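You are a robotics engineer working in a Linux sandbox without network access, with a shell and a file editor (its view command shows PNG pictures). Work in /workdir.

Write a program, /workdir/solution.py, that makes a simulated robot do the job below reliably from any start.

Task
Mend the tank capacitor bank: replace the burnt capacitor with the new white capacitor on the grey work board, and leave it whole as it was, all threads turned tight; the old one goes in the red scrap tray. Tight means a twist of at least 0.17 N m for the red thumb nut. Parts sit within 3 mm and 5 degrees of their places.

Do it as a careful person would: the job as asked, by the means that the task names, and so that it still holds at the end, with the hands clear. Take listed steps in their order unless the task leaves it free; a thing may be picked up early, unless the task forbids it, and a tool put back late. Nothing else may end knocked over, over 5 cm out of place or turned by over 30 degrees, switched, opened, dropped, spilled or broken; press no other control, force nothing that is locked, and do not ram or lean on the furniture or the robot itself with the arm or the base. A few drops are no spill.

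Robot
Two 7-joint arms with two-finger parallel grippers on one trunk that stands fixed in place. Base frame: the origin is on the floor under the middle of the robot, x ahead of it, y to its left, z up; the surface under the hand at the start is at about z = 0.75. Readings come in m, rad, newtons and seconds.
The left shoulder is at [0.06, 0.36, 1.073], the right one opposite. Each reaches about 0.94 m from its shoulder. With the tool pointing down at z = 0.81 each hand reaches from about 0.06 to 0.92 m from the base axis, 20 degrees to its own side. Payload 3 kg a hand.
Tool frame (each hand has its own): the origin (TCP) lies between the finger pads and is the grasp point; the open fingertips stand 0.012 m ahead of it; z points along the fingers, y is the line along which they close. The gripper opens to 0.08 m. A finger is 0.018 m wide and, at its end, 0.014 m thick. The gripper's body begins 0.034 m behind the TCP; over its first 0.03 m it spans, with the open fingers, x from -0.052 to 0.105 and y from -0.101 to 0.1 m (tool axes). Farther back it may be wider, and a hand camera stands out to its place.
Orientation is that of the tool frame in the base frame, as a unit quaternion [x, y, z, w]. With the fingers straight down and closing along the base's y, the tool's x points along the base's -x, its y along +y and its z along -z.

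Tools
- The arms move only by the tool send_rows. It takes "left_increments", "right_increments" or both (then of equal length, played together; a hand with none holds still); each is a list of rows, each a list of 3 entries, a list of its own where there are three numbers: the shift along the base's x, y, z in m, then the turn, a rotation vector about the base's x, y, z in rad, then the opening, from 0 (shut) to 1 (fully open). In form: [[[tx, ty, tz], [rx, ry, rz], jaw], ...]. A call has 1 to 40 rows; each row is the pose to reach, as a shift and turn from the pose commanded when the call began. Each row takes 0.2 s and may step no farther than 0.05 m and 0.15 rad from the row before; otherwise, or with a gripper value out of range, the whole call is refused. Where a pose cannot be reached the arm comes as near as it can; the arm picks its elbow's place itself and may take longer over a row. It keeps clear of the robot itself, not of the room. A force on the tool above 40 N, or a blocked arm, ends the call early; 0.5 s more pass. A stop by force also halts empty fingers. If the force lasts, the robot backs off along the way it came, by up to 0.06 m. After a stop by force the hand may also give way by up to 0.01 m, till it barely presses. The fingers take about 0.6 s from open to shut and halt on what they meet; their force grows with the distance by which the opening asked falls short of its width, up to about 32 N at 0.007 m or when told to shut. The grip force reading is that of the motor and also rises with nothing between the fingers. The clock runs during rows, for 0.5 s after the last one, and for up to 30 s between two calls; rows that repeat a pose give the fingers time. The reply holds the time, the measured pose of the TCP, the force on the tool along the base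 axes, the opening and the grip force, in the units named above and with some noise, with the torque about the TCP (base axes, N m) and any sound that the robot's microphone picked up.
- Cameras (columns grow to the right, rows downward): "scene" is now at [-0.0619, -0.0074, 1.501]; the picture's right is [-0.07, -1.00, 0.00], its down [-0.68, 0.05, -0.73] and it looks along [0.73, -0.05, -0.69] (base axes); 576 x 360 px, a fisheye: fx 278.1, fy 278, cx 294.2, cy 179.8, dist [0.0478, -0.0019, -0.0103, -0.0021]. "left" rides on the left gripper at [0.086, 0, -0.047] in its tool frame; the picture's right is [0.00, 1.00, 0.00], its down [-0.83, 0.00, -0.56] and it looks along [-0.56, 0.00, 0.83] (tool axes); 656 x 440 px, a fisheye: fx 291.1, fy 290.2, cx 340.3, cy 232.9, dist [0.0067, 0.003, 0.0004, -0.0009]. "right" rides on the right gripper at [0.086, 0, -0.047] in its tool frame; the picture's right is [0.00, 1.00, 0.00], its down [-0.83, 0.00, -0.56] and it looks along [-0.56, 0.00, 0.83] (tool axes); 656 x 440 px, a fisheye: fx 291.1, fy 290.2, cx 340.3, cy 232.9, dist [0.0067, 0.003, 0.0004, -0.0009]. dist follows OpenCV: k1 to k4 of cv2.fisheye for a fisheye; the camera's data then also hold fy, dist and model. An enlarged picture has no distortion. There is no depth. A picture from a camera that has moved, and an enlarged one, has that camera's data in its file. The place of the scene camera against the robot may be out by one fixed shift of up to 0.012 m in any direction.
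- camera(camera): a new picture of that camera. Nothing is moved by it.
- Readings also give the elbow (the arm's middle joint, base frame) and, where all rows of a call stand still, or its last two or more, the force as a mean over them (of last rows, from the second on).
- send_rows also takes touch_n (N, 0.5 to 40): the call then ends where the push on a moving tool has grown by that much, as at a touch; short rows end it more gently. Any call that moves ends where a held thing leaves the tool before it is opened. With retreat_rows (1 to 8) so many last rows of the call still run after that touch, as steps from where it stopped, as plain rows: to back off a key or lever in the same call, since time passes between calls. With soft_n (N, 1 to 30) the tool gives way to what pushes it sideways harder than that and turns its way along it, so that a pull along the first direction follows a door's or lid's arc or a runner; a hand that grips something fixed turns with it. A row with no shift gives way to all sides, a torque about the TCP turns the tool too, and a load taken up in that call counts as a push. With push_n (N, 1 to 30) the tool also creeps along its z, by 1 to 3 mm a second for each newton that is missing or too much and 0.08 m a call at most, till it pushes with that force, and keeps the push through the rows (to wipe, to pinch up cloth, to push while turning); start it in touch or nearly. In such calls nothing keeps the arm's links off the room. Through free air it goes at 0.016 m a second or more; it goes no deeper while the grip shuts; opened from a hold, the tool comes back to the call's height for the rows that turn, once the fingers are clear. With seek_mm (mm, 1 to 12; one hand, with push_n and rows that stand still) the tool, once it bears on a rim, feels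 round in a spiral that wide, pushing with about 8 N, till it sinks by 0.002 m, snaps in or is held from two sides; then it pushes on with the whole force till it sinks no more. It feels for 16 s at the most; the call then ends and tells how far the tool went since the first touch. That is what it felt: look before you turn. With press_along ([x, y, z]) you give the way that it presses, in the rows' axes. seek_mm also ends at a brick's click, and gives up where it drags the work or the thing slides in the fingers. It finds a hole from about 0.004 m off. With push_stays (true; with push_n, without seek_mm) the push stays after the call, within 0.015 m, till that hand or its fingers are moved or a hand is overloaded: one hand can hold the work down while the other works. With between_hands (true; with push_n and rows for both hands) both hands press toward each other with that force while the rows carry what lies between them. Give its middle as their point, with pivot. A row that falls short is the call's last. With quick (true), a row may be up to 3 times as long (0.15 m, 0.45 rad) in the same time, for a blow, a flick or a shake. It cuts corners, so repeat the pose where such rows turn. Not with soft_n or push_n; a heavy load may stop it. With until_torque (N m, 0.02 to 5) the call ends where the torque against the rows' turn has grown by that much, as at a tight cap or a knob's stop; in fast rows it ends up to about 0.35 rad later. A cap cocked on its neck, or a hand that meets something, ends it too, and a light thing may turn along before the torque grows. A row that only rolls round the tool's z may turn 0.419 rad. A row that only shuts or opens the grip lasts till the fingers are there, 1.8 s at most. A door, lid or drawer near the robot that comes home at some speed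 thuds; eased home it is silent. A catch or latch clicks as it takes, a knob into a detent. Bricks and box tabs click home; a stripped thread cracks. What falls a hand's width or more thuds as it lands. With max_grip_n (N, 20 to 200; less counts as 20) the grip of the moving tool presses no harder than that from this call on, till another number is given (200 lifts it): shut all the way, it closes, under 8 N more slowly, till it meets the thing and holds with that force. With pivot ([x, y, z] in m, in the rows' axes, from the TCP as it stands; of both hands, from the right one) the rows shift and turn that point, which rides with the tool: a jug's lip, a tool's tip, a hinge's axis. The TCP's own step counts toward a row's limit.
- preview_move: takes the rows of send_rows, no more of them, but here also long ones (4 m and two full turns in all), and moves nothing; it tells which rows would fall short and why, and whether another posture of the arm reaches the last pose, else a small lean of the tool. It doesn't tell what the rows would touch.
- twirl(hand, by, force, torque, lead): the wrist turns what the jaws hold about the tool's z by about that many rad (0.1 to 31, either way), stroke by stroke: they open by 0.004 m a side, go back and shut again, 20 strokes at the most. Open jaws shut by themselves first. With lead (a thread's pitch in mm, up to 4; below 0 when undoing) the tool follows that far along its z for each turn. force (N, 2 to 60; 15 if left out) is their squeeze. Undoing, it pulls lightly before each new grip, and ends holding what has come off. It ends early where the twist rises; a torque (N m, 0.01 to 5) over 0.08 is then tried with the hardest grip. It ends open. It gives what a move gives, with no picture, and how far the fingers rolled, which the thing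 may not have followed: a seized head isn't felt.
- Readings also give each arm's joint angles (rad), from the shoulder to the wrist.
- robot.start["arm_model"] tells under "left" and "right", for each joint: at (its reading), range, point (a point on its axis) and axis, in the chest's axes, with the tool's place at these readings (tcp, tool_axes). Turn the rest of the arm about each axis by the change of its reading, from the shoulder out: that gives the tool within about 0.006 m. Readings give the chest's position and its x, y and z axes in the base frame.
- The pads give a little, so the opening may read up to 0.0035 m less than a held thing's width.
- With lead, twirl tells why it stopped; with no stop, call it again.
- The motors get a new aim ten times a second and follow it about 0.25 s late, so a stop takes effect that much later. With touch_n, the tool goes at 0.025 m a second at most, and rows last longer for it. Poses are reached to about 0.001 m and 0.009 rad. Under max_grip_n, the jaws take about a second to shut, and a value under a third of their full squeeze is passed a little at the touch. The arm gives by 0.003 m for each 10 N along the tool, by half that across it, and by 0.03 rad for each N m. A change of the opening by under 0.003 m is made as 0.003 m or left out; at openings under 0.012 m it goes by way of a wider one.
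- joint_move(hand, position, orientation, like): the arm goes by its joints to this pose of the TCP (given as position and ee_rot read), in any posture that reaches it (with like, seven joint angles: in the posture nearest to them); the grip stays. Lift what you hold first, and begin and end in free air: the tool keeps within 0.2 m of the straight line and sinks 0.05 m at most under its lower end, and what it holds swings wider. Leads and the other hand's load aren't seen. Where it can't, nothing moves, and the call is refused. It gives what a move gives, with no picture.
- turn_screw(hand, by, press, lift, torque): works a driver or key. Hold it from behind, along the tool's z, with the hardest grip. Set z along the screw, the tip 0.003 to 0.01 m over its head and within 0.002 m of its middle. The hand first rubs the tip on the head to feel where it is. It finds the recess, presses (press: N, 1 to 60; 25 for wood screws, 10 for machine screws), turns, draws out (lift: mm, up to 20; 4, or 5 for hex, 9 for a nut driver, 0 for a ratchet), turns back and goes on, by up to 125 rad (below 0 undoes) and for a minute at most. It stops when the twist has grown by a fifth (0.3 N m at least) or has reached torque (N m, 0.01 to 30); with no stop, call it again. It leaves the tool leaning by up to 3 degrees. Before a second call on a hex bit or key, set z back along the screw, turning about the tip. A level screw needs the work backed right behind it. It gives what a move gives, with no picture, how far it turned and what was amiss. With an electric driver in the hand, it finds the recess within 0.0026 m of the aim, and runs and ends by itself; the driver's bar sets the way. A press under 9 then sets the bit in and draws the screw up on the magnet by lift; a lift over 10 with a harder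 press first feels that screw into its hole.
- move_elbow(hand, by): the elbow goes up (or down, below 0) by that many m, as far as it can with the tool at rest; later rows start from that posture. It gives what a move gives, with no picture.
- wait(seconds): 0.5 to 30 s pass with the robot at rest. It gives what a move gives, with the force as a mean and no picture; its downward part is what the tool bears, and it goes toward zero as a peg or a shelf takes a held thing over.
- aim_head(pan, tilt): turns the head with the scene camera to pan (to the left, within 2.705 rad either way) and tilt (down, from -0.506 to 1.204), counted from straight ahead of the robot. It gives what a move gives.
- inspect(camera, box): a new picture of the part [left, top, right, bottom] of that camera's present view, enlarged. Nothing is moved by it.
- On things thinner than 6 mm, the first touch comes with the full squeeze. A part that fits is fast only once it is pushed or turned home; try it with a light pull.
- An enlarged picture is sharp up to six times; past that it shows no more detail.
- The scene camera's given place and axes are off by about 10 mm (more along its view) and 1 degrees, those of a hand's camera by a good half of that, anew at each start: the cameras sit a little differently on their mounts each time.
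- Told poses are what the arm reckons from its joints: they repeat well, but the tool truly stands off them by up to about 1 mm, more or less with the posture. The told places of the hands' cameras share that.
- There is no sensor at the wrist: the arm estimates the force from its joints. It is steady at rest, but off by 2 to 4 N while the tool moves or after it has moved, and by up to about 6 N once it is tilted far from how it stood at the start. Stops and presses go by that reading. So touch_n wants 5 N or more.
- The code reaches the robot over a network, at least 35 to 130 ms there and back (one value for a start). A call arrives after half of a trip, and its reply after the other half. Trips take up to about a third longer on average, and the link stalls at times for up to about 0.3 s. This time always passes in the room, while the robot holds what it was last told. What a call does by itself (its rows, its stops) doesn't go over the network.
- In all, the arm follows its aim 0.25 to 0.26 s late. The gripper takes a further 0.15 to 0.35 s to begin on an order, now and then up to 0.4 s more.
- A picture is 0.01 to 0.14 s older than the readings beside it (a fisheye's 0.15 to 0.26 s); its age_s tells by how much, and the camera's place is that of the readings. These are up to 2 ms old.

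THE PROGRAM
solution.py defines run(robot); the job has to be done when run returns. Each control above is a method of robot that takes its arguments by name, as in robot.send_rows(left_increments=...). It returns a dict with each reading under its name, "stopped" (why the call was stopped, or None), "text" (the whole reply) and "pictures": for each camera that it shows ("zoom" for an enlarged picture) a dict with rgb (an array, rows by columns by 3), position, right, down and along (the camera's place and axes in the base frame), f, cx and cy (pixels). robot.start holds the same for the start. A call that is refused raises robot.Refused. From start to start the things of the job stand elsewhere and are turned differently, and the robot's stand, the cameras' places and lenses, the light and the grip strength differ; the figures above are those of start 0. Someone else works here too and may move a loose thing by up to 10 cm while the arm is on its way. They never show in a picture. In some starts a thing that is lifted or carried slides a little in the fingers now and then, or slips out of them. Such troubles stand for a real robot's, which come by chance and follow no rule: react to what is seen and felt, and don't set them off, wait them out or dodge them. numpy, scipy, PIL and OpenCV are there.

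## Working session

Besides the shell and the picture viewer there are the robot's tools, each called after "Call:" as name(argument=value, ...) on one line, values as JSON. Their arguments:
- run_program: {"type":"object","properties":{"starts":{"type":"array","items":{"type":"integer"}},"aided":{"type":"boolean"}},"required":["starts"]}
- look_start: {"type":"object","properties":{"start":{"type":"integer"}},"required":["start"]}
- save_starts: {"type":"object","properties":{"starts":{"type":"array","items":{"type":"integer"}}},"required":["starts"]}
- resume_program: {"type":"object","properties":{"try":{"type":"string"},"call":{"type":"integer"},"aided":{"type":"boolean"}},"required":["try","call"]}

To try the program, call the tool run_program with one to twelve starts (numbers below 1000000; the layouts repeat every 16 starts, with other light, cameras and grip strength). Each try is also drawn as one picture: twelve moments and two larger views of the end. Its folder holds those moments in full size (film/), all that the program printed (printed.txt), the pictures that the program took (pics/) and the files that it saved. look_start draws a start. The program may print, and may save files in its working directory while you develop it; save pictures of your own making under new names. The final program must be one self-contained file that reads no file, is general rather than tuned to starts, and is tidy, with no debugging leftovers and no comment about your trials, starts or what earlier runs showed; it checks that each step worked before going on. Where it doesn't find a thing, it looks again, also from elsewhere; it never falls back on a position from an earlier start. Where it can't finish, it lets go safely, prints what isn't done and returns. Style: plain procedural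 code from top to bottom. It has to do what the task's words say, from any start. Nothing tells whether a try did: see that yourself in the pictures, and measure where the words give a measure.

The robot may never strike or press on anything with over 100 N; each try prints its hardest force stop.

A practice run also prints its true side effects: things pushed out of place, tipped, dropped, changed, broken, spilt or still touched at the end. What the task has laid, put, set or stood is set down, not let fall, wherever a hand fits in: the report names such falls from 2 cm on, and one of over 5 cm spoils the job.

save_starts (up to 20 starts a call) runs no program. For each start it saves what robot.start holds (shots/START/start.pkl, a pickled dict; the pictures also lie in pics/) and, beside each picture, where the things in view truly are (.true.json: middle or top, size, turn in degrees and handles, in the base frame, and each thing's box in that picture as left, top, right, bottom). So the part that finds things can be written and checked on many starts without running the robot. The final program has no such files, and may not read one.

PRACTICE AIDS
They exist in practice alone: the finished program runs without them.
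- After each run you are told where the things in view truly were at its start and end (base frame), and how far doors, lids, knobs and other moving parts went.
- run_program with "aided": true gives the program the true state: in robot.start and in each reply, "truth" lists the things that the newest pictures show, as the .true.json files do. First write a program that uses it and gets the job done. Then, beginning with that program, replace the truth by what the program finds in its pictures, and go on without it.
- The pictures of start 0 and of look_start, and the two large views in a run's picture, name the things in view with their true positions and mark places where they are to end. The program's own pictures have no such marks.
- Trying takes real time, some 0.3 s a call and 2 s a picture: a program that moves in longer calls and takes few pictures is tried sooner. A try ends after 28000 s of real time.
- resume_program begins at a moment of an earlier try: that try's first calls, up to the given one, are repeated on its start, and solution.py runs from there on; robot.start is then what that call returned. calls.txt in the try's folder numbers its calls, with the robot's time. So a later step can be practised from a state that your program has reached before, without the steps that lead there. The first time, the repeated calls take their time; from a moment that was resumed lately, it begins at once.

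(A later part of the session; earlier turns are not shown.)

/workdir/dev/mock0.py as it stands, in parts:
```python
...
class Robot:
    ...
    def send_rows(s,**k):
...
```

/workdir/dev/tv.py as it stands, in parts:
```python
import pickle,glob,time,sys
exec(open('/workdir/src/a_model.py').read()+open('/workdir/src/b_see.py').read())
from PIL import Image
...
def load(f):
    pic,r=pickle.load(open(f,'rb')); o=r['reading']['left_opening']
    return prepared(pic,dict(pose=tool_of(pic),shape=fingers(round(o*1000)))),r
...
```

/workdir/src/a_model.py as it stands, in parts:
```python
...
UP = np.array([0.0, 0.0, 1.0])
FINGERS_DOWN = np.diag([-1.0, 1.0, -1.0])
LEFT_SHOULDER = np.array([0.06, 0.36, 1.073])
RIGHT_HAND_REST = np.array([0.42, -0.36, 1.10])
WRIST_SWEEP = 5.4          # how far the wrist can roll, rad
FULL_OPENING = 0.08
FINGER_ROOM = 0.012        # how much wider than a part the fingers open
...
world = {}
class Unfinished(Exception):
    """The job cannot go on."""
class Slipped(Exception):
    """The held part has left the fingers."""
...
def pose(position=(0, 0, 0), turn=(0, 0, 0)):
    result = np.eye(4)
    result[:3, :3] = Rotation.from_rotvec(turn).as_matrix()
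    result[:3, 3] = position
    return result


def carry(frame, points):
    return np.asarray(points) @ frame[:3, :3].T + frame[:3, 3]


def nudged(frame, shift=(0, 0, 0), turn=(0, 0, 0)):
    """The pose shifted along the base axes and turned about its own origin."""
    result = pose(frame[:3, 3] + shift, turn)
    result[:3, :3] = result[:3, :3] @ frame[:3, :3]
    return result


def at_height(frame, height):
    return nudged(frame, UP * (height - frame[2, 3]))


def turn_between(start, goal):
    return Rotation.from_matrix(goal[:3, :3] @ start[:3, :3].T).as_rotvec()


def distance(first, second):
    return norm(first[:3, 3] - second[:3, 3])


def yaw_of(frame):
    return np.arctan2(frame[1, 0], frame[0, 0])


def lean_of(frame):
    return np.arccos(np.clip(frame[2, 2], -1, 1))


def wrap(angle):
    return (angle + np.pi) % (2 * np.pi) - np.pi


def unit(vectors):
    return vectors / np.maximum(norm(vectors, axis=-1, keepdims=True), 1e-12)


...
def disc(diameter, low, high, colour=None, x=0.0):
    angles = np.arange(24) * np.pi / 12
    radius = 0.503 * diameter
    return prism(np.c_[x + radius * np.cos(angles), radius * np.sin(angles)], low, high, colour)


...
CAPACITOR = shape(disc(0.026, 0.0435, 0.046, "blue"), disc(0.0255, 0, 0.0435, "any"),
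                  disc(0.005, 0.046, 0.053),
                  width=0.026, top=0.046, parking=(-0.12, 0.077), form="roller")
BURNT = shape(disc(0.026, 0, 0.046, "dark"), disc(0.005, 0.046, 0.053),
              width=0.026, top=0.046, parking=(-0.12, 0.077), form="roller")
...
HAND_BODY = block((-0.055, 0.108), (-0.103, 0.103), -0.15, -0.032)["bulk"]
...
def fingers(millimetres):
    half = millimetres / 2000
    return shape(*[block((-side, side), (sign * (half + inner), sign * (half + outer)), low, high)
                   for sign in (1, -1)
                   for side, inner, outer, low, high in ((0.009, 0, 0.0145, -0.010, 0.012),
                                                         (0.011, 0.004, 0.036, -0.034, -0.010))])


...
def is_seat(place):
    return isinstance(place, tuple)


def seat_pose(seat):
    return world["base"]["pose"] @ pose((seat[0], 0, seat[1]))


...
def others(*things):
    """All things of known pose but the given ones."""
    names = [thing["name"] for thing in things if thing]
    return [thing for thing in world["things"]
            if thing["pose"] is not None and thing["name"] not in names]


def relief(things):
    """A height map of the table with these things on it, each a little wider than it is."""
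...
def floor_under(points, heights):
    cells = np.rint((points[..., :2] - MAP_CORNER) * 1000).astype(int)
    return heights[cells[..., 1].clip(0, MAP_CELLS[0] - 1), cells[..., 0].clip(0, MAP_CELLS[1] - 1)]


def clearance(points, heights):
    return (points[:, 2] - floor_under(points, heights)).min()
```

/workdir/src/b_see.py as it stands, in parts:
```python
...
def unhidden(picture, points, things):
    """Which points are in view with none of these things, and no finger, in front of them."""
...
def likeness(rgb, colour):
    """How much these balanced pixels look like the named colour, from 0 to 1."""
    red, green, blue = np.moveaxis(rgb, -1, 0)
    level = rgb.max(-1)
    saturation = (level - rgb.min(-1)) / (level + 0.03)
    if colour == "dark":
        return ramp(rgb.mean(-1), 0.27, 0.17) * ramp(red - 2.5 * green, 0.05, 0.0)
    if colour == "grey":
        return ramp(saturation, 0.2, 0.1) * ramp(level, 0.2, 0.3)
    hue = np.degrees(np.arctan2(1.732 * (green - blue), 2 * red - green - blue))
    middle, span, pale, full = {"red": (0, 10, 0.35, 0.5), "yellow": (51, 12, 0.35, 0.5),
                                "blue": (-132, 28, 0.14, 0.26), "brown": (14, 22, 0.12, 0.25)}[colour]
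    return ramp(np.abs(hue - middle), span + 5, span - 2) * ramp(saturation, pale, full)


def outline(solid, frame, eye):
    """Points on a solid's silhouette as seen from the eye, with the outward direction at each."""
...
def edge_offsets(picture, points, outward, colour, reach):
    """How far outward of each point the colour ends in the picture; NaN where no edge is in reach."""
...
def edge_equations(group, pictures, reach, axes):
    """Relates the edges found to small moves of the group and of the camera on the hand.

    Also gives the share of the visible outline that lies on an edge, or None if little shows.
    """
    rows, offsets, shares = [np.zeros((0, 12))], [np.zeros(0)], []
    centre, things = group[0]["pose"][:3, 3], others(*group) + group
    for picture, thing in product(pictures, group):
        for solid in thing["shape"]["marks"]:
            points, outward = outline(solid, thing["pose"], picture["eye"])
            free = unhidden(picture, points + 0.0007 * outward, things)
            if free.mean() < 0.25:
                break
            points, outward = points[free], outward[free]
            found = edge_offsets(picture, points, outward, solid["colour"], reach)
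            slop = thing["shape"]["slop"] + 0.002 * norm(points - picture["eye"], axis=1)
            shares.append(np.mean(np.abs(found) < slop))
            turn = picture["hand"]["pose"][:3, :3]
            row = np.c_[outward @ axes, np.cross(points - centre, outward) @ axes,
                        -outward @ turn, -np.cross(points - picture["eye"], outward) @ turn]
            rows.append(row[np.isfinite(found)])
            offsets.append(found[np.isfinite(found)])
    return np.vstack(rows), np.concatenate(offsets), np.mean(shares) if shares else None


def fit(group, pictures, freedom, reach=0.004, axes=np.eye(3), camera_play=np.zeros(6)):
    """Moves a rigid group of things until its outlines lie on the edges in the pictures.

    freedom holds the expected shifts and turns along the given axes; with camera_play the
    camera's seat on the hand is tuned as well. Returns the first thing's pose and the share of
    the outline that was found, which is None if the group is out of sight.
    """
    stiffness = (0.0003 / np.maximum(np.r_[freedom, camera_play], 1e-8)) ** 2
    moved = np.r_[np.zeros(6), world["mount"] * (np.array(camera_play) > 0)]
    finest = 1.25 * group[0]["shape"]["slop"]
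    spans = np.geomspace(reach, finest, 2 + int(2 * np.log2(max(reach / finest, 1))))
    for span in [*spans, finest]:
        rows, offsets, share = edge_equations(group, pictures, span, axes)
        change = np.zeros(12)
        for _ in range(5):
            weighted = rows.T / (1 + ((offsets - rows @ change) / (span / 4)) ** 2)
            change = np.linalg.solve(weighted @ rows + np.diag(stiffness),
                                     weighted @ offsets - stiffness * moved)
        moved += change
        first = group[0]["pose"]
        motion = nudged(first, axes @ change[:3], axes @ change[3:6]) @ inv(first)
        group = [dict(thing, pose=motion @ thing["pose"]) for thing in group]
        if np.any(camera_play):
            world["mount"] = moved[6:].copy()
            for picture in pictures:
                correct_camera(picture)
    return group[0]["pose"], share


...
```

View /workdir/m.png

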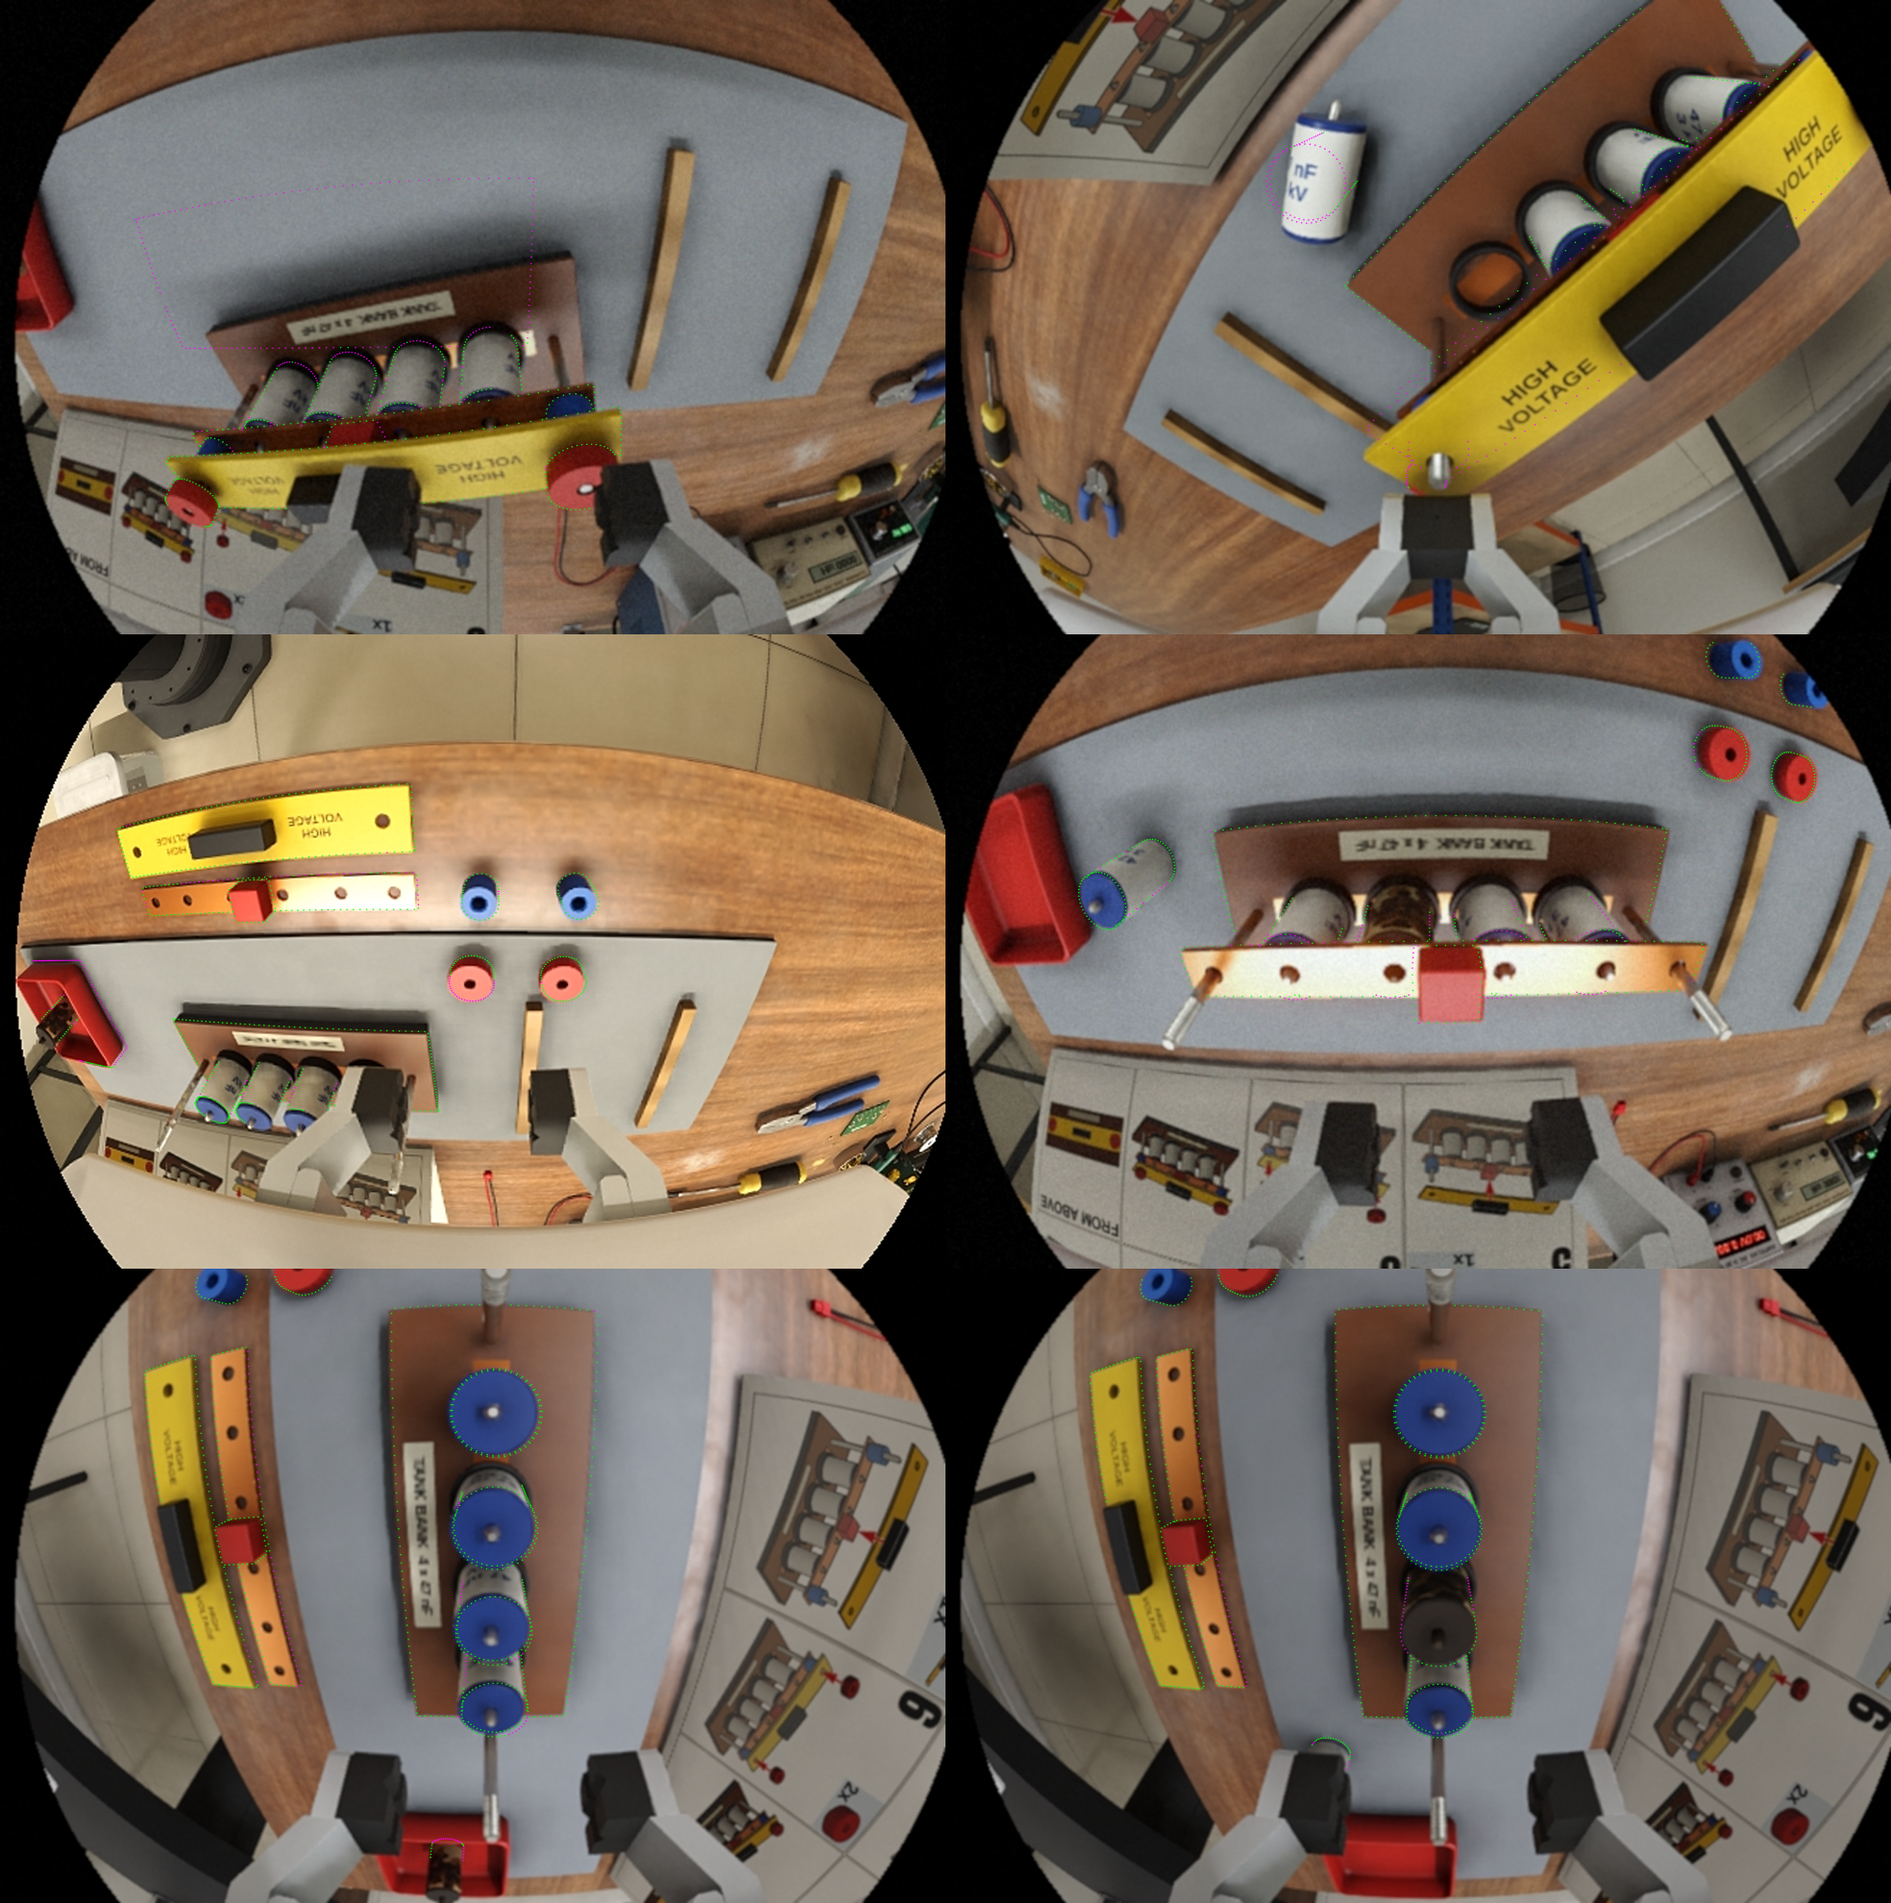

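```bash
cd /workdir; awk '/p123_nut2_held/,0' runs/007_start9/log.txt | grep -v '^right\|^go\|^chest\|^head\|^left_' | sed -E 's/(SEE [a-z0-9_]+).*(redn[^;]*;)?.*(capbas[^;]*).*/\1 \3/' | cut -c1-230 | head -70
```

```text
SEE p123_nut2_held capbas [-0.2, -0.6, 806.0] y-136.0 t0
    t 439.0 [0.8223, 0.116, 0.8893] F [-1.2, 1.3, 0.0] T [0.09, -0.05, 0.12] o 0.0237 44.4 j [0.25, 1.136, 0.143, 0.74, -0.136, 1.269, -0.429] None []
roll 2.33 t 441.0 [0.823, 0.1158, 0.89] F [-2.5, 1.2, -0.2] T [0.05, -0.24, 0.22] o 0.0237 43.6 j [0.368, 1.159, -0.148, 0.698, 0.143, 1.295, 1.81] None []
    t 442.1 [0.823, 0.1153, 0.8752] F [-0.9, -0.4, 1.2] T [0.12, 0.1, 0.04] o 0.0237 44.3 j [0.37, 1.171, -0.147, 0.712, 0.143, 1.267, 1.81] None []
SEE p124_nut_aim capbas [-0.2, -0.6, 806.0] y-136.0 t0
    t 444.1 [0.8231, 0.1156, 0.8671] F [-1.2, -0.8, 1.4] T [0.15, 0.05, 0.18] o 0.0235 43.9 j [0.37, 1.185, -0.147, 0.709, 0.143, 1.258, 1.81] stopped in row 5 (left hand): the force on the tool changed by as much as was asked; th
SEE p125_nut_on capbas [-0.2, -0.6, 806.0] y-136.0 t0
    t 445.3 [0.823, 0.1155, 0.8663] F [-2.0, -1.9, 2.1] T [0.11, 0.06, 0.17] o 0.0235 43.7 j [0.37, 1.185, -0.147, 0.712, 0.145, 1.255, 1.81] None []
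roll -5.40 t 448.9 [0.8228, 0.1159, 0.8658] F [-0.3, 0.0, 1.7] T [0.03, -0.02, -0.03] o 0.0235 43.9 j [0.11, 1.218, 0.492, 0.724, -0.48, 1.274, -3.407] None []
SEE p126_nut_run capbas [-0.2, -0.6, 806.0] y-136.0 t0
roll 5.40 t 453.3 [0.8229, 0.1161, 0.8655] F [-2.1, 1.0, 0.0] T [-0.1, -0.07, 0.17] o 0.0365 0.1 j [0.386, 1.185, -0.183, 0.717, 0.18, 1.255, 1.808] None []
    t 454.1 [0.8229, 0.116, 0.8648] F [-2.0, 0.2, 1.3] T [-0.04, -0.07, 0.24] o 0.0365 0.1 j [0.384, 1.187, -0.182, 0.717, 0.178, 1.251, 1.799] None []
roll -5.40 t 458.0 [0.8226, 0.1162, 0.8652] F [-0.7, -1.7, -0.2] T [0.19, -0.19, -0.01] o 0.0239 43.6 j [0.115, 1.213, 0.475, 0.73, -0.463, 1.271, -3.419] None []
SEE p127_nut_run capbas [-0.2, -0.6, 806.0] y-136.0 t0
roll 5.40 t 462.4 [0.8233, 0.1161, 0.8654] F [-0.4, 0.8, 1.3] T [-0.02, 0.12, -0.09] o 0.036 0.1 j [0.394, 1.183, -0.204, 0.723, 0.197, 1.248, 1.806] None []
    t 463.1 [0.8232, 0.1161, 0.8635] F [-0.7, 1.4, 1.1] T [-0.1, 0.07, 0.01] o 0.036 0.1 j [0.393, 1.187, -0.202, 0.721, 0.195, 1.248, 1.799] None []
roll -5.40 t 467.9 [0.8226, 0.1161, 0.8653] F [-1.4, 0.0, 3.7] T [0.19, -0.11, 0.03] o 0.0239 44.4 j [0.119, 1.213, 0.468, 0.726, -0.457, 1.272, -3.419] None []
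SEE p128_nut_run capbas [-0.2, -0.6, 806.0] y-136.0 t0
roll 5.40 t 472.2 [0.8231, 0.1159, 0.8649] F [-0.5, 0.0, -0.1] T [0.16, -0.02, -0.08] o 0.036 0.0 j [0.398, 1.18, -0.208, 0.735, 0.202, 1.241, 1.803] None []
    t 473.0 [0.8228, 0.1159, 0.8637] F [-0.2, 0.6, 0.5] T [0.13, 0.04, -0.06] o 0.036 0.0 j [0.398, 1.18, -0.206, 0.735, 0.199, 1.239, 1.794] None []
roll -5.40 t 478.9 [0.8229, 0.1161, 0.8641] F [-0.5, -0.6, 3.1] T [0.2, -0.04, 0.17] o 0.0235 44.6 j [0.126, 1.222, 0.457, 0.71, -0.447, 1.278, -3.431] None []
roll 5.40 t 482.9 [0.8227, 0.1157, 0.8633] F [-0.6, 1.1, -1.7] T [0.1, -0.06, 0.03] o 0.0356 0.1 j [0.377, 1.185, -0.161, 0.719, 0.159, 1.248, 1.819] None []
    t 483.6 [0.823, 0.1161, 0.8628] F [-1.0, 0.3, 0.3] T [0.08, -0.1, 0.01] o 0.0356 0.0 j [0.375, 1.185, -0.159, 0.721, 0.157, 1.244, 1.81] None []
roll -5.40 t 487.9 [0.8225, 0.1166, 0.8632] F [-2.4, -0.9, 4.9] T [0.31, -0.1, 0.05] o 0.0238 43.7 j [0.112, 1.223, 0.49, 0.723, -0.482, 1.276, -3.417] None []
roll 5.40 t 492.2 [0.8227, 0.1157, 0.8628] F [-1.8, -0.5, 2.1] T [0.12, -0.31, 0.05] o 0.0358 0.3 j [0.391, 1.18, -0.188, 0.735, 0.182, 1.239, 1.808] None []
    t 493.0 [0.8229, 0.1157, 0.8626] F [-1.3, -0.9, 3.1] T [0.19, -0.26, 0.07] o 0.0358 0.1 j [0.391, 1.18, -0.188, 0.737, 0.18, 1.236, 1.801] None []
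roll -5.40 t 497.0 [0.8231, 0.1161, 0.8632] F [-1.9, 0.6, 4.7] T [-0.08, 0.15, 0.09] o 0.0239 44.3 j [0.115, 1.216, 0.473, 0.73, -0.466, 1.264, -3.419] None []
roll 5.40 t 501.3 [0.8211, 0.1137, 0.8612] F [-6.2, -0.5, 0.4] T [-0.04, 0.15, -0.17] o 0.0354 0.0 j [0.391, 1.194, -0.195, 0.712, 0.199, 1.257, 1.803] None []
    t 502.1 [0.8212, 0.1149, 0.8608] F [-5.8, -1.6, 0.4] T [0.16, 0.1, -0.17] o 0.0354 0.1 j [0.396, 1.18, -0.199, 0.74, 0.195, 1.237, 1.803] None []
roll -5.40 t 508.3 [0.8226, 0.1163, 0.8608] F [-1.5, -0.9, 0.0] T [0.08, -0.17, -0.03] o 0.0 30.3 j [0.12, 1.222, 0.464, 0.721, -0.457, 1.269, -3.426] None []
roll 5.40 t 512.5 [0.8219, 0.115, 0.8615] F [-4.1, 0.1, 2.1] T [0.01, -0.05, -0.06] o 0.0356 0.0 j [0.403, 1.175, -0.211, 0.752, 0.204, 1.227, 1.801] None []
    t 513.2 [0.8228, 0.1147, 0.8616] F [-8.2, 0.4, 4.1] T [-0.01, -0.13, -0.06] o 0.0351 0.1 j [0.398, 1.197, -0.209, 0.707, 0.204, 1.253, 1.805] None []
roll -5.40 t 518.4 [0.8227, 0.1163, 0.8589] F [-0.9, 0.6, 0.4] T [0.06, 0.0, -0.05] o 0.0 32.6 j [0.122, 1.223, 0.461, 0.723, -0.454, 1.265, -3.426] None []
roll 5.40 t 522.5 [0.8214, 0.1158, 0.8593] F [-6.7, -1.8, -0.4] T [0.3, -0.15, -0.06] o 0.0356 0.0 j [0.4, 1.183, -0.211, 0.74, 0.209, 1.236, 1.803] None []
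    t 523.3 [0.8215, 0.116, 0.8593] F [-6.9, -0.1, 0.3] T [0.3, -0.2, 0.02] o 0.0356 0.0 j [0.4, 1.185, -0.211, 0.737, 0.208, 1.237, 1.799] None []
roll -5.40 t 528.1 [0.8225, 0.1156, 0.8589] F [-0.4, 0.9, -0.7] T [0.16, -0.05, 0.22] o 0.0 29.9 j [0.126, 1.229, 0.459, 0.709, -0.45, 1.272, -3.43] None []
roll 5.40 t 532.5 [0.8221, 0.1155, 0.8591] F [-5.5, 0.0, 0.8] T [0.18, -0.11, 0.01] o 0.0354 0.0 j [0.398, 1.19, -0.209, 0.73, 0.208, 1.241, 1.799] None []
    t 533.2 [0.8223, 0.1156, 0.8591] F [-6.7, -0.3, 2.3] T [0.22, -0.15, 0.01] o 0.0353 0.1 j [0.398, 1.19, -0.209, 0.73, 0.208, 1.239, 1.798] None []
roll -5.40 t 538.1 [0.8228, 0.116, 0.8577] F [-1.2, -1.1, 0.1] T [0.3, -0.1, -0.02] o 0.0 31.8 j [0.122, 1.222, 0.457, 0.73, -0.452, 1.257, -3.417] None []
roll 5.40 t 542.3 [0.8221, 0.1153, 0.858] F [-7.3, -0.1, 1.2] T [0.15, -0.12, 0.06] o 0.0354 0.1 j [0.401, 1.187, -0.215, 0.738, 0.213, 1.232, 1.798] None []
    t 543.0 [0.8223, 0.1154, 0.858] F [-8.4, 0.3, 2.4] T [0.18, -0.18, 0.06] o 0.0353 0.0 j [0.401, 1.187, -0.213, 0.738, 0.213, 1.23, 1.796] None []
roll -5.40 t 547.0 [0.8228, 0.116, 0.8559] F [-1.5, -0.3, -1.4] T [0.07, -0.02, 0.09] o 0.0 31.6 j [0.122, 1.225, 0.459, 0.726, -0.45, 1.257, -3.426] None []
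roll 5.40 t 551.1 [0.822, 0.1151, 0.8573] F [-5.6, -1.8, 2.5] T [0.29, -0.25, -0.03] o 0.0356 0.1 j [0.401, 1.187, -0.215, 0.742, 0.213, 1.229, 1.799] None []
    t 551.9 [0.8221, 0.1154, 0.8573] F [-4.9, -1.1, 2.1] T [0.24, -0.23, 0.01] o 0.0356 0.0 j [0.401, 1.185, -0.213, 0.742, 0.213, 1.229, 1.794] None []
roll -5.40 t 556.0 [0.8235, 0.1175, 0.8567] F [-0.6, 0.6, 0.4] T [0.16, 0.1, 0.06] o 0.0 33.9 j [0.126, 1.23, 0.452, 0.714, -0.445, 1.264, -3.433] None []
roll 5.40 t 560.2 [0.8219, 0.1146, 0.8561] F [-0.7, -2.5, -0.5] T [0.24, 0.31, -0.11] o 0.0358 0.0 j [0.401, 1.194, -0.216, 0.73, 0.215, 1.237, 1.805] None []
    t 560.9 [0.8224, 0.115, 0.8561] F [-4.3, -2.9, 1.7] T [0.24, 0.2, -0.15] o 0.0354 0.0 j [0.4, 1.197, -0.215, 0.723, 0.213, 1.239, 1.798] None []
roll -5.40 t 565.7 [0.8229, 0.1163, 0.8553] F [-0.8, -0.4, -0.5] T [0.05, -0.08, 0.0] o 0.0 30.6 j [0.122, 1.225, 0.456, 0.73, -0.45, 1.253, -3.426] None []
roll 5.40 t 569.8 [0.822, 0.1155, 0.855] F [-4.0, -0.5, 1.1] T [0.1, -0.32, -0.14] o 0.0358 0.0 j [0.403, 1.189, -0.218, 0.744, 0.213, 1.225, 1.798] None []
    t 570.6 [0.8226, 0.1159, 0.8551] F [-8.5, 1.3, 2.3] T [0.08, -0.41, -0.08] o 0.0353 0.0 j [0.401, 1.196, -0.216, 0.731, 0.211, 1.23, 1.791] None []
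roll -5.40 t 575.3 [0.8228, 0.1164, 0.8544] F [0.3, -0.4, 0.5] T [0.21, -0.13, -0.08] o 0.0 30.9 j [0.126, 1.232, 0.452, 0.717, -0.445, 1.26, -3.43] None []
roll 5.40 t 579.3 [0.8222, 0.1159, 0.8543] F [-2.2, -0.6, -0.6] T [0.14, -0.16, 0.06] o 0.036 0.2 j [0.401, 1.199, -0.218, 0.726, 0.218, 1.237, 1.799] None []
    t 580.0 [0.8224, 0.1163, 0.8545] F [-2.6, -0.7, -0.72] T [0.07, -0.16, 0.04] o 0.0358 0.0 j [0.4, 1.199, -0.216, 0.724, 0.216, 1.237, 1.791] None []
roll -5.40 t 584.9 [0.8228, 0.1158, 0.8545] F [-0.9, 0.4, 0.6] T [0.12, -0.05, 0.0] o 0.0 34.3 j [0.129, 1.234, 0.449, 0.712, -0.445, 1.262, -3.43] None []
roll 5.40 t 589.0 [0.8223, 0.1153, 0.8558] F [-4.0, 0.3, 2.1] T [-0.07, -0.07, -0.07] o 0.0356 0.0 j [0.401, 1.197, -0.218, 0.724, 0.215, 1.236, 1.799] None []
    t 589.8 [0.8223, 0.1154, 0.8558] F [-4.45, 0.74, 2.51] T [-0.09, -0.05, -0.06] o 0.0356 0.1 j [0.401, 1.196, -0.218, 0.728, 0.215, 1.234, 1.799] None []
roll -5.40 t 595.7 [0.8232, 0.1164, 0.8542] F [-1.0, -0.3, 0.0] T [0.15, -0.14, 0.15] o 0.0 34.1 j [0.124, 1.225, 0.45, 0.728, -0.445, 1.251, -3.428] None []
roll 5.40 t 599.8 [0.8226, 0.116, 0.8548] F [-2.0, -1.1, 0.5] T [0.14, -0.19, 0.11] o 0.0358 0.1 j [0.403, 1.19, -0.22, 0.742, 0.218, 1.223, 1.798] None []
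    t 600.5 [0.8227, 0.1163, 0.8548] F [-1.9, -0.75, 0.0] T [0.14, -0.14, 0.15] o 0.0358 0.1 j [0.403, 1.19, -0.218, 0.742, 0.216, 1.225, 1.791] None []
roll -5.40 t 604.5 [0.8234, 0.1163, 0.854] F [0.1, 0.3, -1.0] T [-0.14, -0.03, -0.06] o 0.0 34.5 j [0.127, 1.232, 0.449, 0.716, -0.445, 1.258, -3.43] None []
roll 5.40 t 608.6 [0.8227, 0.1173, 0.8536] F [-2.6, 1.3, -0.6] T [0.31, -0.17, -0.08] o 0.0358 0.1 j [0.398, 1.203, -0.218, 0.719, 0.216, 1.241, 1.801] None []
    t 609.4 [0.8226, 0.1165, 0.8541] F [-1.58, 0.71, -1.12] T [0.23, -0.1, -0.13] o 0.0358 0.1 j [0.398, 1.204, -0.216, 0.716, 0.215, 1.243, 1.791] None []
roll -5.40 t 613.1 [0.8237, 0.1167, 0.8535] F [0.3, 0.4, -1.3] T [0.03, -0.08, 0.18] o 0.0 34.2 j [0.243, 1.194, 0.157, 0.73, -0.159, 1.223, -1.016] stopped in row 9 (left hand): the torque grew by the amount asked; the commanded 
t: 613.1
left joints allow a turn about the tool's z of: [2.793, -3.142]
stopped in row 9 (left hand): the torque grew by the amount asked; the commanded pose is now the measured one
SEE p129_nut_stop capbas [27.4, 52.4, 806.0] y-124.0 t0
roll -0.04 t 614.7 [0.8235, 0.116, 0.8541] F [0.5, 0.7, -1.6] T [0.03, 0.0, 0.15] o 0.0 33.9 j [0.241, 1.194, 0.162, 0.731, -0.164, 1.223, -1.054] None []
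SEE p130_nut_more capbas [27.4, 52.4, 806.0] y-124.0 t0
roll -0.04 t 615.9 [0.8235, 0.116, 0.8541] F [0.1, 1.1, -1.2] T [0.01, -0.01, 0.17] o 0.0 33.7 j [0.239, 1.194, 0.168, 0.731, -0.169, 1.223, -1.093] None []
```

```bash
cd /workdir; for s in 13 2 3 5 6 7 8 9; do echo "== $s"; grep "^SEE" runs/007_start$s/log.txt | sed -E 's/SEE ([a-z0-9_]+).*capbas \[([^,]*), ([^,]*),[^y]*y([-0-9.]*).*/\1 \2 \3 \4/' | grep -v SEE | awk '{k=$2" "$3" "$4; d=($2-a)^2+($3-b)^2+($4-c)^2; if(d>4) printf "%s(%s) ",$1,k; a=$2;b=$3;c=$4} END{print ""}'; done
```

```text
== 13
p001_over(0.5 0.1 -135.0) p111_nut_stop(-3.0 0.8 -135.0) p129_nut_done(-0.2 19.2 -150.0) 
== 2
p001_over(0.5 0.1 -135.0) 
== 3
p001_over(0.5 0.1 -135.0) 
== 5
p001_over(0.5 0.1 -135.0) p111_nut_stop(-3.7 0.1 -135.0) p129_nut_done(36.6 -4.9 -127.0) 
== 6
p001_over(0.5 0.1 -135.0) p149_nut_done(-0.9 18.5 -151.0) 
== 7
p001_over(0.5 0.1 -135.0) 
== 8
p001_over(0.5 0.1 -135.0) 
== 9
p001_over(0.5 0.1 -135.0) p129_nut_stop(27.4 52.4 -124.0) 
```

```bash
cd /workdir; grep -l "t90\|t8[0-9]" runs/007_start*/log.txt; for s in 2 3 5 6 7 8 9 13; do grep "^SEE" runs/007_start$s/log.txt | grep -o "^SEE [a-z0-9_]*\|[a-z]* \[[^;]* t[3-9][0-9]" | awk -v s=$s '/^SEE/{n=$2;next}{c[$1]++; if(c[$1]%12==1) print s,n,$0}'; done | head -30; python - <<'E'
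import pickle,numpy as np,cv2
from PIL import Image
def L(f): return pickle.load(open(f,'rb'))[0]['rgb']
a=L('runs/007_start6/p144_nut_aim.pkl')[50:190,200:340]
b=L('runs/010_start13/e1.pkl'); c=L('runs/010_start13/e2.pkl')
Image.fromarray(np.hstack([cv2.resize(a,(660,660),interpolation=cv2.INTER_CUBIC),cv2.resize(b[100:330,220:450],(660,660),interpolation=cv2.INTER_CUBIC),cv2.resize(c[100:330,220:450],(660,660),interpolation=cv2.INTER_CUBIC)])).save('m.png')
E
```

```text
runs/007_start6/log.txt
5 p129_nut_done whicap [-70.9, 106.8, 768.0] y94.0 t93
6 p112_sleeve_done whicap [62.7, 75.0, 769.0] y-16.0 t90
6 p124_nut2_shut whicap [63.4, 77.1, 769.0] y-16.0 t90
6 p136_nut_more whicap [63.4, 77.1, 769.0] y-16.0 t90
6 p148_nut_run whicap [63.4, 77.1, 769.0] y-16.0 t90
```

View /workdir/m.png

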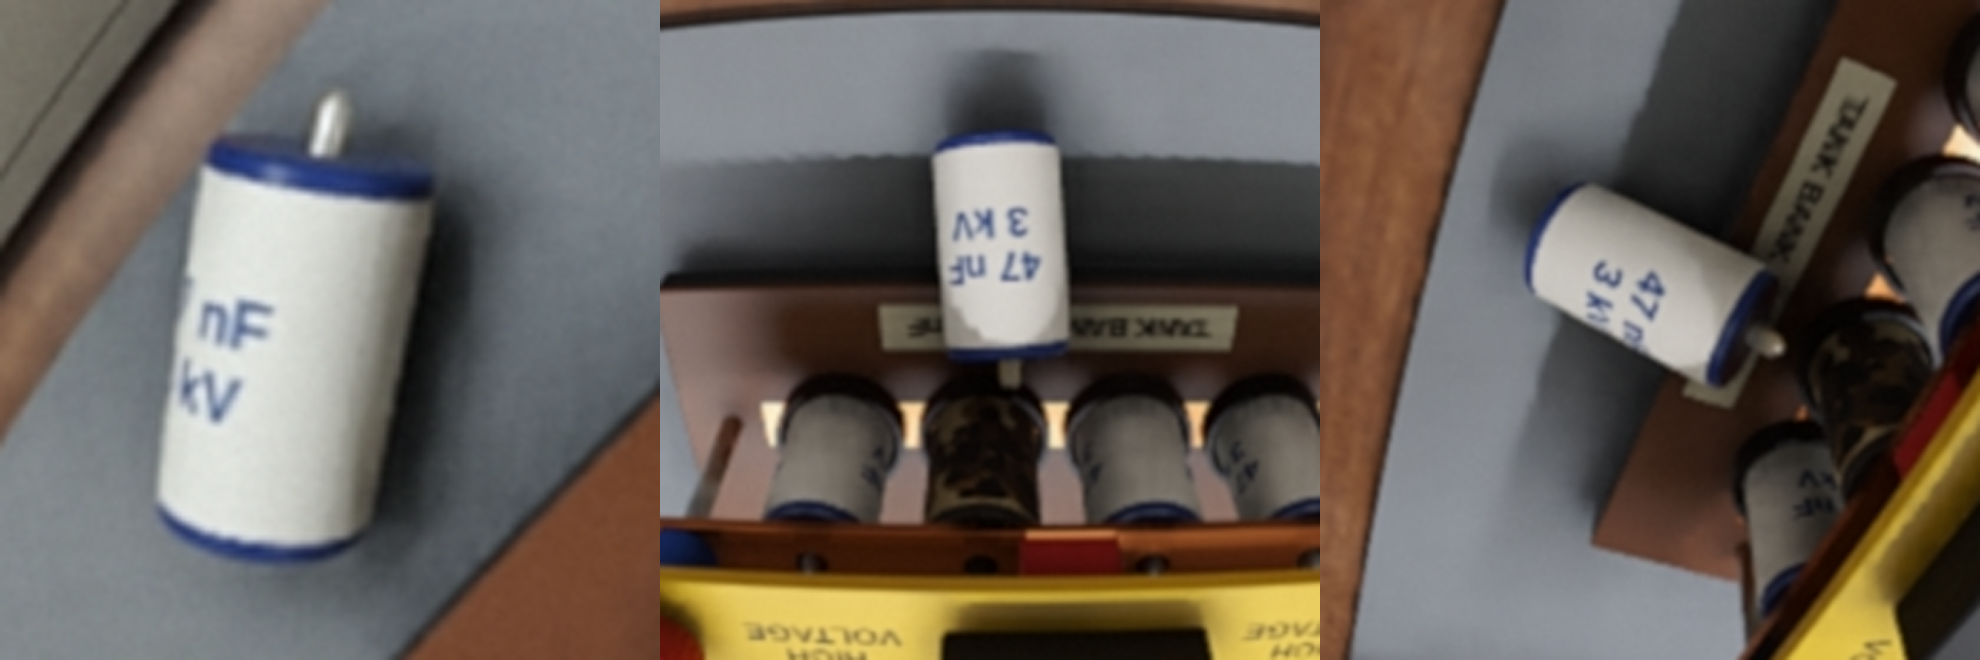

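```bash
cd /workdir; python - <<'E'
s=open('src/b_see.py').read()
old=s[s.index("    for picture, thing in product(pictures, group):"):s.index("def fit(")]
new='''    for picture, thing in product(pictures, group):
        matches = []
        for solid in thing["shape"]["marks"]:
            points, outward = outline(solid, thing["pose"], picture["eye"])
            free = unhidden(picture, points + 0.0007 * outward, things)
            if free.mean() < 0.25:
                break
            points, outward = points[free], outward[free]
            found = edge_offsets(picture, points, outward, solid["colour"], reach)
            rays, turn = points - picture["eye"], picture["hand"]["pose"][:3, :3]
            matches.append(np.mean(np.abs(found) < thing["shape"]["slop"] + 0.002 * norm(rays, axis=1)))
            row = np.c_[outward @ axes, np.cross(points - centre, outward) @ axes,
                        -outward @ turn, -np.cross(rays, outward) @ turn, found]
            rows.append(row[np.isfinite(found)] * (0.5 if solid["colour"] == "any" else 1))
        if matches:
            shares.append(matches[0] * (0.6 + 0.4 * np.mean(matches[1:] or matches)))
    rows = np.vstack(rows)
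    return rows[:, :12], rows[:, 12], np.mean(shares) if shares else None


'''
s=s.replace(old,new).replace("    rows, offsets, shares = [np.zeros((0, 12))], [np.zeros(0)], []","    rows, shares = [np.zeros((0, 13))], []")
s=s.replace('"red": (0, 10, 0.35, 0.5)','"red": (0, 10, 0.25, 0.4)')
open('src/b_see.py','w').write(s)
s=open('src/a_model.py').read()
s=s.replace('''                  disc(0.005, 0.046, 0.053),
                  width=0.026, top=0.046, parking=(-0.12, 0.077), form="roller")
BURNT''','''                  disc(0.0045, 0.046, 0.053, "any"),
                  width=0.026, top=0.046, parking=(-0.12, 0.077), form="roller")
BURNT''')
open('src/a_model.py','w').write(s)
E
cat > src/c_move.py <<'E'
# ---------------------------------------------------------------- moving

def tool(hand="left"):
    reading = world["reading"]
    return pose(reading[hand + "_position"], Rotation.from_quat(reading[hand + "_ee_rot"]).as_rotvec())


def hand_pose(position, heading, tilt=0.0, lean=0.0):
    """The tool looks down, its camera trailing the heading; a tilt lowers the camera's side."""
    result = pose(position)
    result[:3, :3] = Rotation.from_euler("ZYX", [heading, -tilt, lean]).as_matrix() @ FINGERS_DOWN
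    return result


def middle_heading(frame):
    """The heading at which the wrist is in the middle of its range at this place."""
    x, y, _ = frame[:3, 3] - LEFT_SHOULDER
    return np.arctan2(y, x) - 0.85


def hand_angles(frame):
    heading, pitch, lean = Rotation.from_matrix(frame[:3, :3] @ FINGERS_DOWN).as_euler("ZYX")
    middle = middle_heading(frame)
    return np.array([middle + wrap(heading - middle), -pitch, lean])


def working_heading():
    """The heading with the camera in front of the board, facing it."""
    return yaw_of(world["board"]["pose"]) - np.pi / 2


def reachable(frame):
    """Whether the wrist's roll and the arm's length allow this pose."""
    to_wrist = frame[:3, 3] - 0.207 * frame[:3, 2] - LEFT_SHOULDER
    along = to_wrist @ frame[:3, 2]
    across = norm(to_wrist - along * frame[:3, 2])
    roll_room = WRIST_SWEEP / 2 - abs(hand_angles(frame)[0] - middle_heading(frame))
    return np.hypot(along, across - 0.088) < 0.715 and roll_room > 0.5 * lean_of(frame @ pose(turn=(np.pi, 0, 0)))


def path(start, goal, step, turn_step=0.13):
    """Poses from start to goal along a straight line, the wrist staying within its range."""
    first, last = (np.r_[frame[:3, 3], hand_angles(frame)] for frame in (start, goal))
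    count = int(max(norm((last - first)[:3]) / step, np.abs(last - first)[3:].sum() / turn_step)) + 1
    return [hand_pose(between[:3], *between[3:]) for between in np.linspace(first, last, count + 1)[1:]]


def row(shift=(0, 0, 0), turn=(0, 0, 0)):
    return [[float(x) for x in shift], [float(x) for x in turn], world["opening"] / FULL_OPENING]


def send(rows, **options):
    """Plays rows on the left arm and tells whether they ran to their end."""
    reading = world["reading"] = world["robot"].send_rows(left_increments=rows, **options)
    held = world["held"]
    if held:
        held["pose"] = tool() @ held["grip"]
        if reading["left_opening"] < held["shape"]["width"] - 0.005:
            world["held"] = None
            raise Slipped(held["name"])
    return not reading["stopped"]


def follow(poses, **options):
    start = tool()
    for first in range(0, len(poses), 22):
        part = poses[first:first + 22]
        if not send([row(p[:3, 3] - start[:3, 3], turn_between(start, p)) for p in part], **options):
            return False
        start = part[-1]
    return True


def feel_along(height, force=7):
    """Goes straight up or down to this height and tells whether a touch stopped it sooner."""
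    return not follow(path(tool(), at_height(tool(), height), 0.005), touch_n=force)


def set_fingers(opening):
    world["opening"] = float(opening)
    send([row()])


def roll(angle):
    """Turns the downward hand about its own axis, anticlockwise as seen from above."""
    count = int(abs(angle) / 0.41) + 1
    return send([row(turn=UP * angle * (k + 1) / count) for k in range(count)])


def hand_points(opening):
    return np.vstack([HAND_BODY, fingers(round(opening * 1000))["bulk"]])


def free_height(poses):
    """The lowest height of the tool at which the hand and its load touch nothing at these poses."""
    held = world["held"]
    points = hand_points(world["reading"]["left_opening"])
    if held:
        points = np.vstack([points, carry(held["grip"], held["shape"]["bulk"])])
    heights = relief(others(held))
    return max(frame[2, 3] - clearance(carry(frame, points), heights) for frame in poses)


def above(goal, gap, lowest=0.0):
    return at_height(goal, max(free_height([goal]) + gap, goal[2, 3] + gap, lowest))


def travel(goal):
    """Goes to a pose in free air, over everything on the way, and comes to rest there."""
    for _ in range(3):
        start = tool()
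        level = free_height([start] + path(start, goal, 0.01, 0.06)) + 0.013
        if distance(at_height(start, goal[2, 3]), goal) < 0.004 and norm(turn_between(start, goal)) < 0.04:
            level = 0.0
        corners = [at_height(end, max(level, end[2, 3])) for end in (start, goal)]
        poses = []
        for begin, end in zip([start] + corners, corners + [goal]):
            if distance(begin, end) > 0.001 or norm(turn_between(begin, end)) > 0.01:
                poses += path(begin, end, 0.035) + [end]
        arrived = follow((poses or [goal]) + [goal])
        if arrived and distance(tool(), goal) < 0.003 and norm(turn_between(tool(), goal)) < 0.03:
            return
        if not arrived:
            feel_along(tool()[2, 3] + 0.03, force=15)
    raise Unfinished("the hand cannot get to where it is needed")


def rest_right_arm():
    shift = RIGHT_HAND_REST - tool("right")[:3, 3]
    count = int(norm(shift) / 0.045) + 1
    world["reading"] = world["robot"].send_rows(
        right_increments=[[(shift * (k + 1) / count).tolist(), [0, 0, 0], 1.0] for k in range(count)])


E
cat > src/d_plan.py <<'E'
# ---------------------------------------------------------------- planning

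def hand_fits(frame, kind, heights):
    """Whether the hand can be here, both open and shut on a part of this kind."""
    return (clearance(carry(frame, hand_points(kind["width"] + FINGER_ROOM)), heights) > 0.0012
            and clearance(carry(frame, hand_points(kind["width"])), heights) > 0.0012
            and reachable(frame))


def arm_agrees(frame):
    """Asks the robot about a pose that leans so far that a joint's limit may forbid it."""
    if frame[2, 2] < -0.95:
        return True
    start = tool()
    rows = [row(p[:3, 3] - start[:3, 3], turn_between(start, p)) for p in path(start, frame, 0.1, 0.5)]
    return "fall short" not in world["robot"].preview_move(left_increments=rows)["text"]


def grasps(thing):
    """Tool poses that would hold the thing, the plainest and deepest first."""
    kind, frame = thing["shape"], thing["pose"]
    anchor = carry(frame, (0, 0, kind["top"] - 0.009))
    tilts, basis = (0, 0.08, -0.08, 0.15, -0.15, 0.22, -0.22, 0.3, -0.3, 0.38, -0.38), np.eye(4)
    if kind["form"] == "strip":
        headings, basis = (-np.pi / 2, np.pi / 2), frame
    elif lean_of(frame) < 0.1:
        headings = working_heading() + np.arange(24) * np.pi / 12
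    else:
        headings = np.arctan2(frame[1, 2], frame[0, 2]) + np.array([0, np.pi])
        tilts = np.arange(-8, 7) * 0.1
    options = []
    for heading, tilt, back in product(headings, tilts, (0.005, 0.0075, 0.0102, 0.0128)):
        grasp = basis @ hand_pose((0, 0, 0), heading, tilt)
        grasp[:3, 3] = anchor - back * grasp[:3, 2]
        aside = abs(wrap(yaw_of(grasp) + np.pi - working_heading()))
        options.append((0.15 * aside + abs(tilt) + 15 * back, grasp))
    return [grasp for _, grasp in sorted(options, key=lambda option: option[0])]


def resting_turns(thing, target):
    """Ways in which the thing may be turned when it is let go at the target."""
    frame, lean = thing["pose"], lean_of(thing["pose"])
    righting = unit(np.cross(frame[:3, 2], UP))
    leans_left = [0.0]
    if lean > 0.5 and not is_seat(target):
        leans_left = [0.0, 0.2, 0.4] if target == "standing" else [lean]
    for lean_left in leans_left:
        turned = nudged(frame, -frame[:3, 3], righting * (lean - lean_left))
        if thing["shape"]["form"] == "strip":
            owner = world["base"] if is_seat(target) else world["board"]
            spins = [yaw_of(owner["pose"]) - yaw_of(turned)]
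        else:
            present = yaw_of(frame @ inv(thing["grip"])) + np.pi
            spins = working_heading() - present + np.array(sorted(range(-12, 12), key=abs)) * np.pi / 12
        yield [nudged(turned, turn=UP * spin) for spin in spins]


def free_spots(thing, target, heights):
    """Points on a level, bare surface with room for the thing, the handiest first."""
    kind = thing["shape"]
    if target == "tray":
        steps = sorted(product((0, 0.018, -0.018), repeat=2), key=norm)
        return [carry(world["tray"]["pose"], (x, y, 0.004)) for x, y in steps]
    length, width = np.ptp(kind["bulk"][:, :2], axis=0) + 0.011
    if target != "parked":
        length = width = max(length, np.ptp(kind["bulk"][:, 2])) + 0.015
    footprint = np.array([(x, y, 0) for x in np.linspace(-length / 2, length / 2, int(length / 0.005) + 2)
                          for y in np.linspace(-width / 2, width / 2, int(width / 0.005) + 2)])
    grid = product(np.arange(-20, 14) * 0.016, (0.157, 0.138, 0.12, 0.077, 0.04, 0.0, -0.04, -0.077))
    spots = []
    for x, y in sorted(grid, key=lambda xy: norm(np.subtract(xy, kind["parking"]) * (1, 2))):
        points = carry(world["board"]["pose"], footprint + (x, y, 0))
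        floors = floor_under(points, heights)
        if np.ptp(floors) < 0.001 and floors[0] < points[0, 2] + 0.001:
            spots.append(np.r_[points[:, :2].mean(0), floors[0]])
    return spots


def plan_release(thing, target, heights, spots=None):
    """A tool pose at which the thing, held as it is, rests at the target; None if there is none."""
    kind, to_tool = thing["shape"], inv(thing["grip"])
    if spots is None:
        spots = target_spots(thing, target, heights)
    for turns in resting_turns(thing, target):
        body = carry(turns[0], kind["bulk"])[:, 2].min()
        if carry(turns[0] @ to_tool, hand_points(kind["width"]))[:, 2].min() < body + 0.0012:
            continue
        for spot, turned in product(spots, turns):
            middle = carry(turned, (0, 0, kind["top"] / 2))
            release = nudged(turned, spot - np.r_[middle[:2], body]) @ to_tool
            if hand_fits(release, kind, heights) and arm_agrees(release):
                return release
    return None


def target_spots(thing, target, heights):
    return [seat_pose(target)[:3, 3]] if is_seat(target) else free_spots(thing, target, heights)[::1][:60]


def plan_grasp(thing, target):
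    """A tool pose at which the thing can be gripped and from which it can reach the target."""
    kind = thing["shape"]
    heights, with_it = relief(others(thing)), relief(others())
    spots, tried = target_spots(thing, target, heights), set()
    for grasp in grasps(thing):
        grip = inv(grasp) @ thing["pose"]
        holding = tuple(np.round(grip[:3, 2:], 3).ravel())
        if holding in tried or not hand_fits(grasp, kind, heights):
            continue
        if clearance(carry(grasp, hand_points(kind["width"] + FINGER_ROOM)), with_it) < 0.0012:
            continue
        if plan_release(dict(thing, grip=grip), target, heights, spots) is None:
            tried.add(holding)
        elif arm_agrees(grasp):
            return grasp
    return None


E
```

```text
(no output)
```

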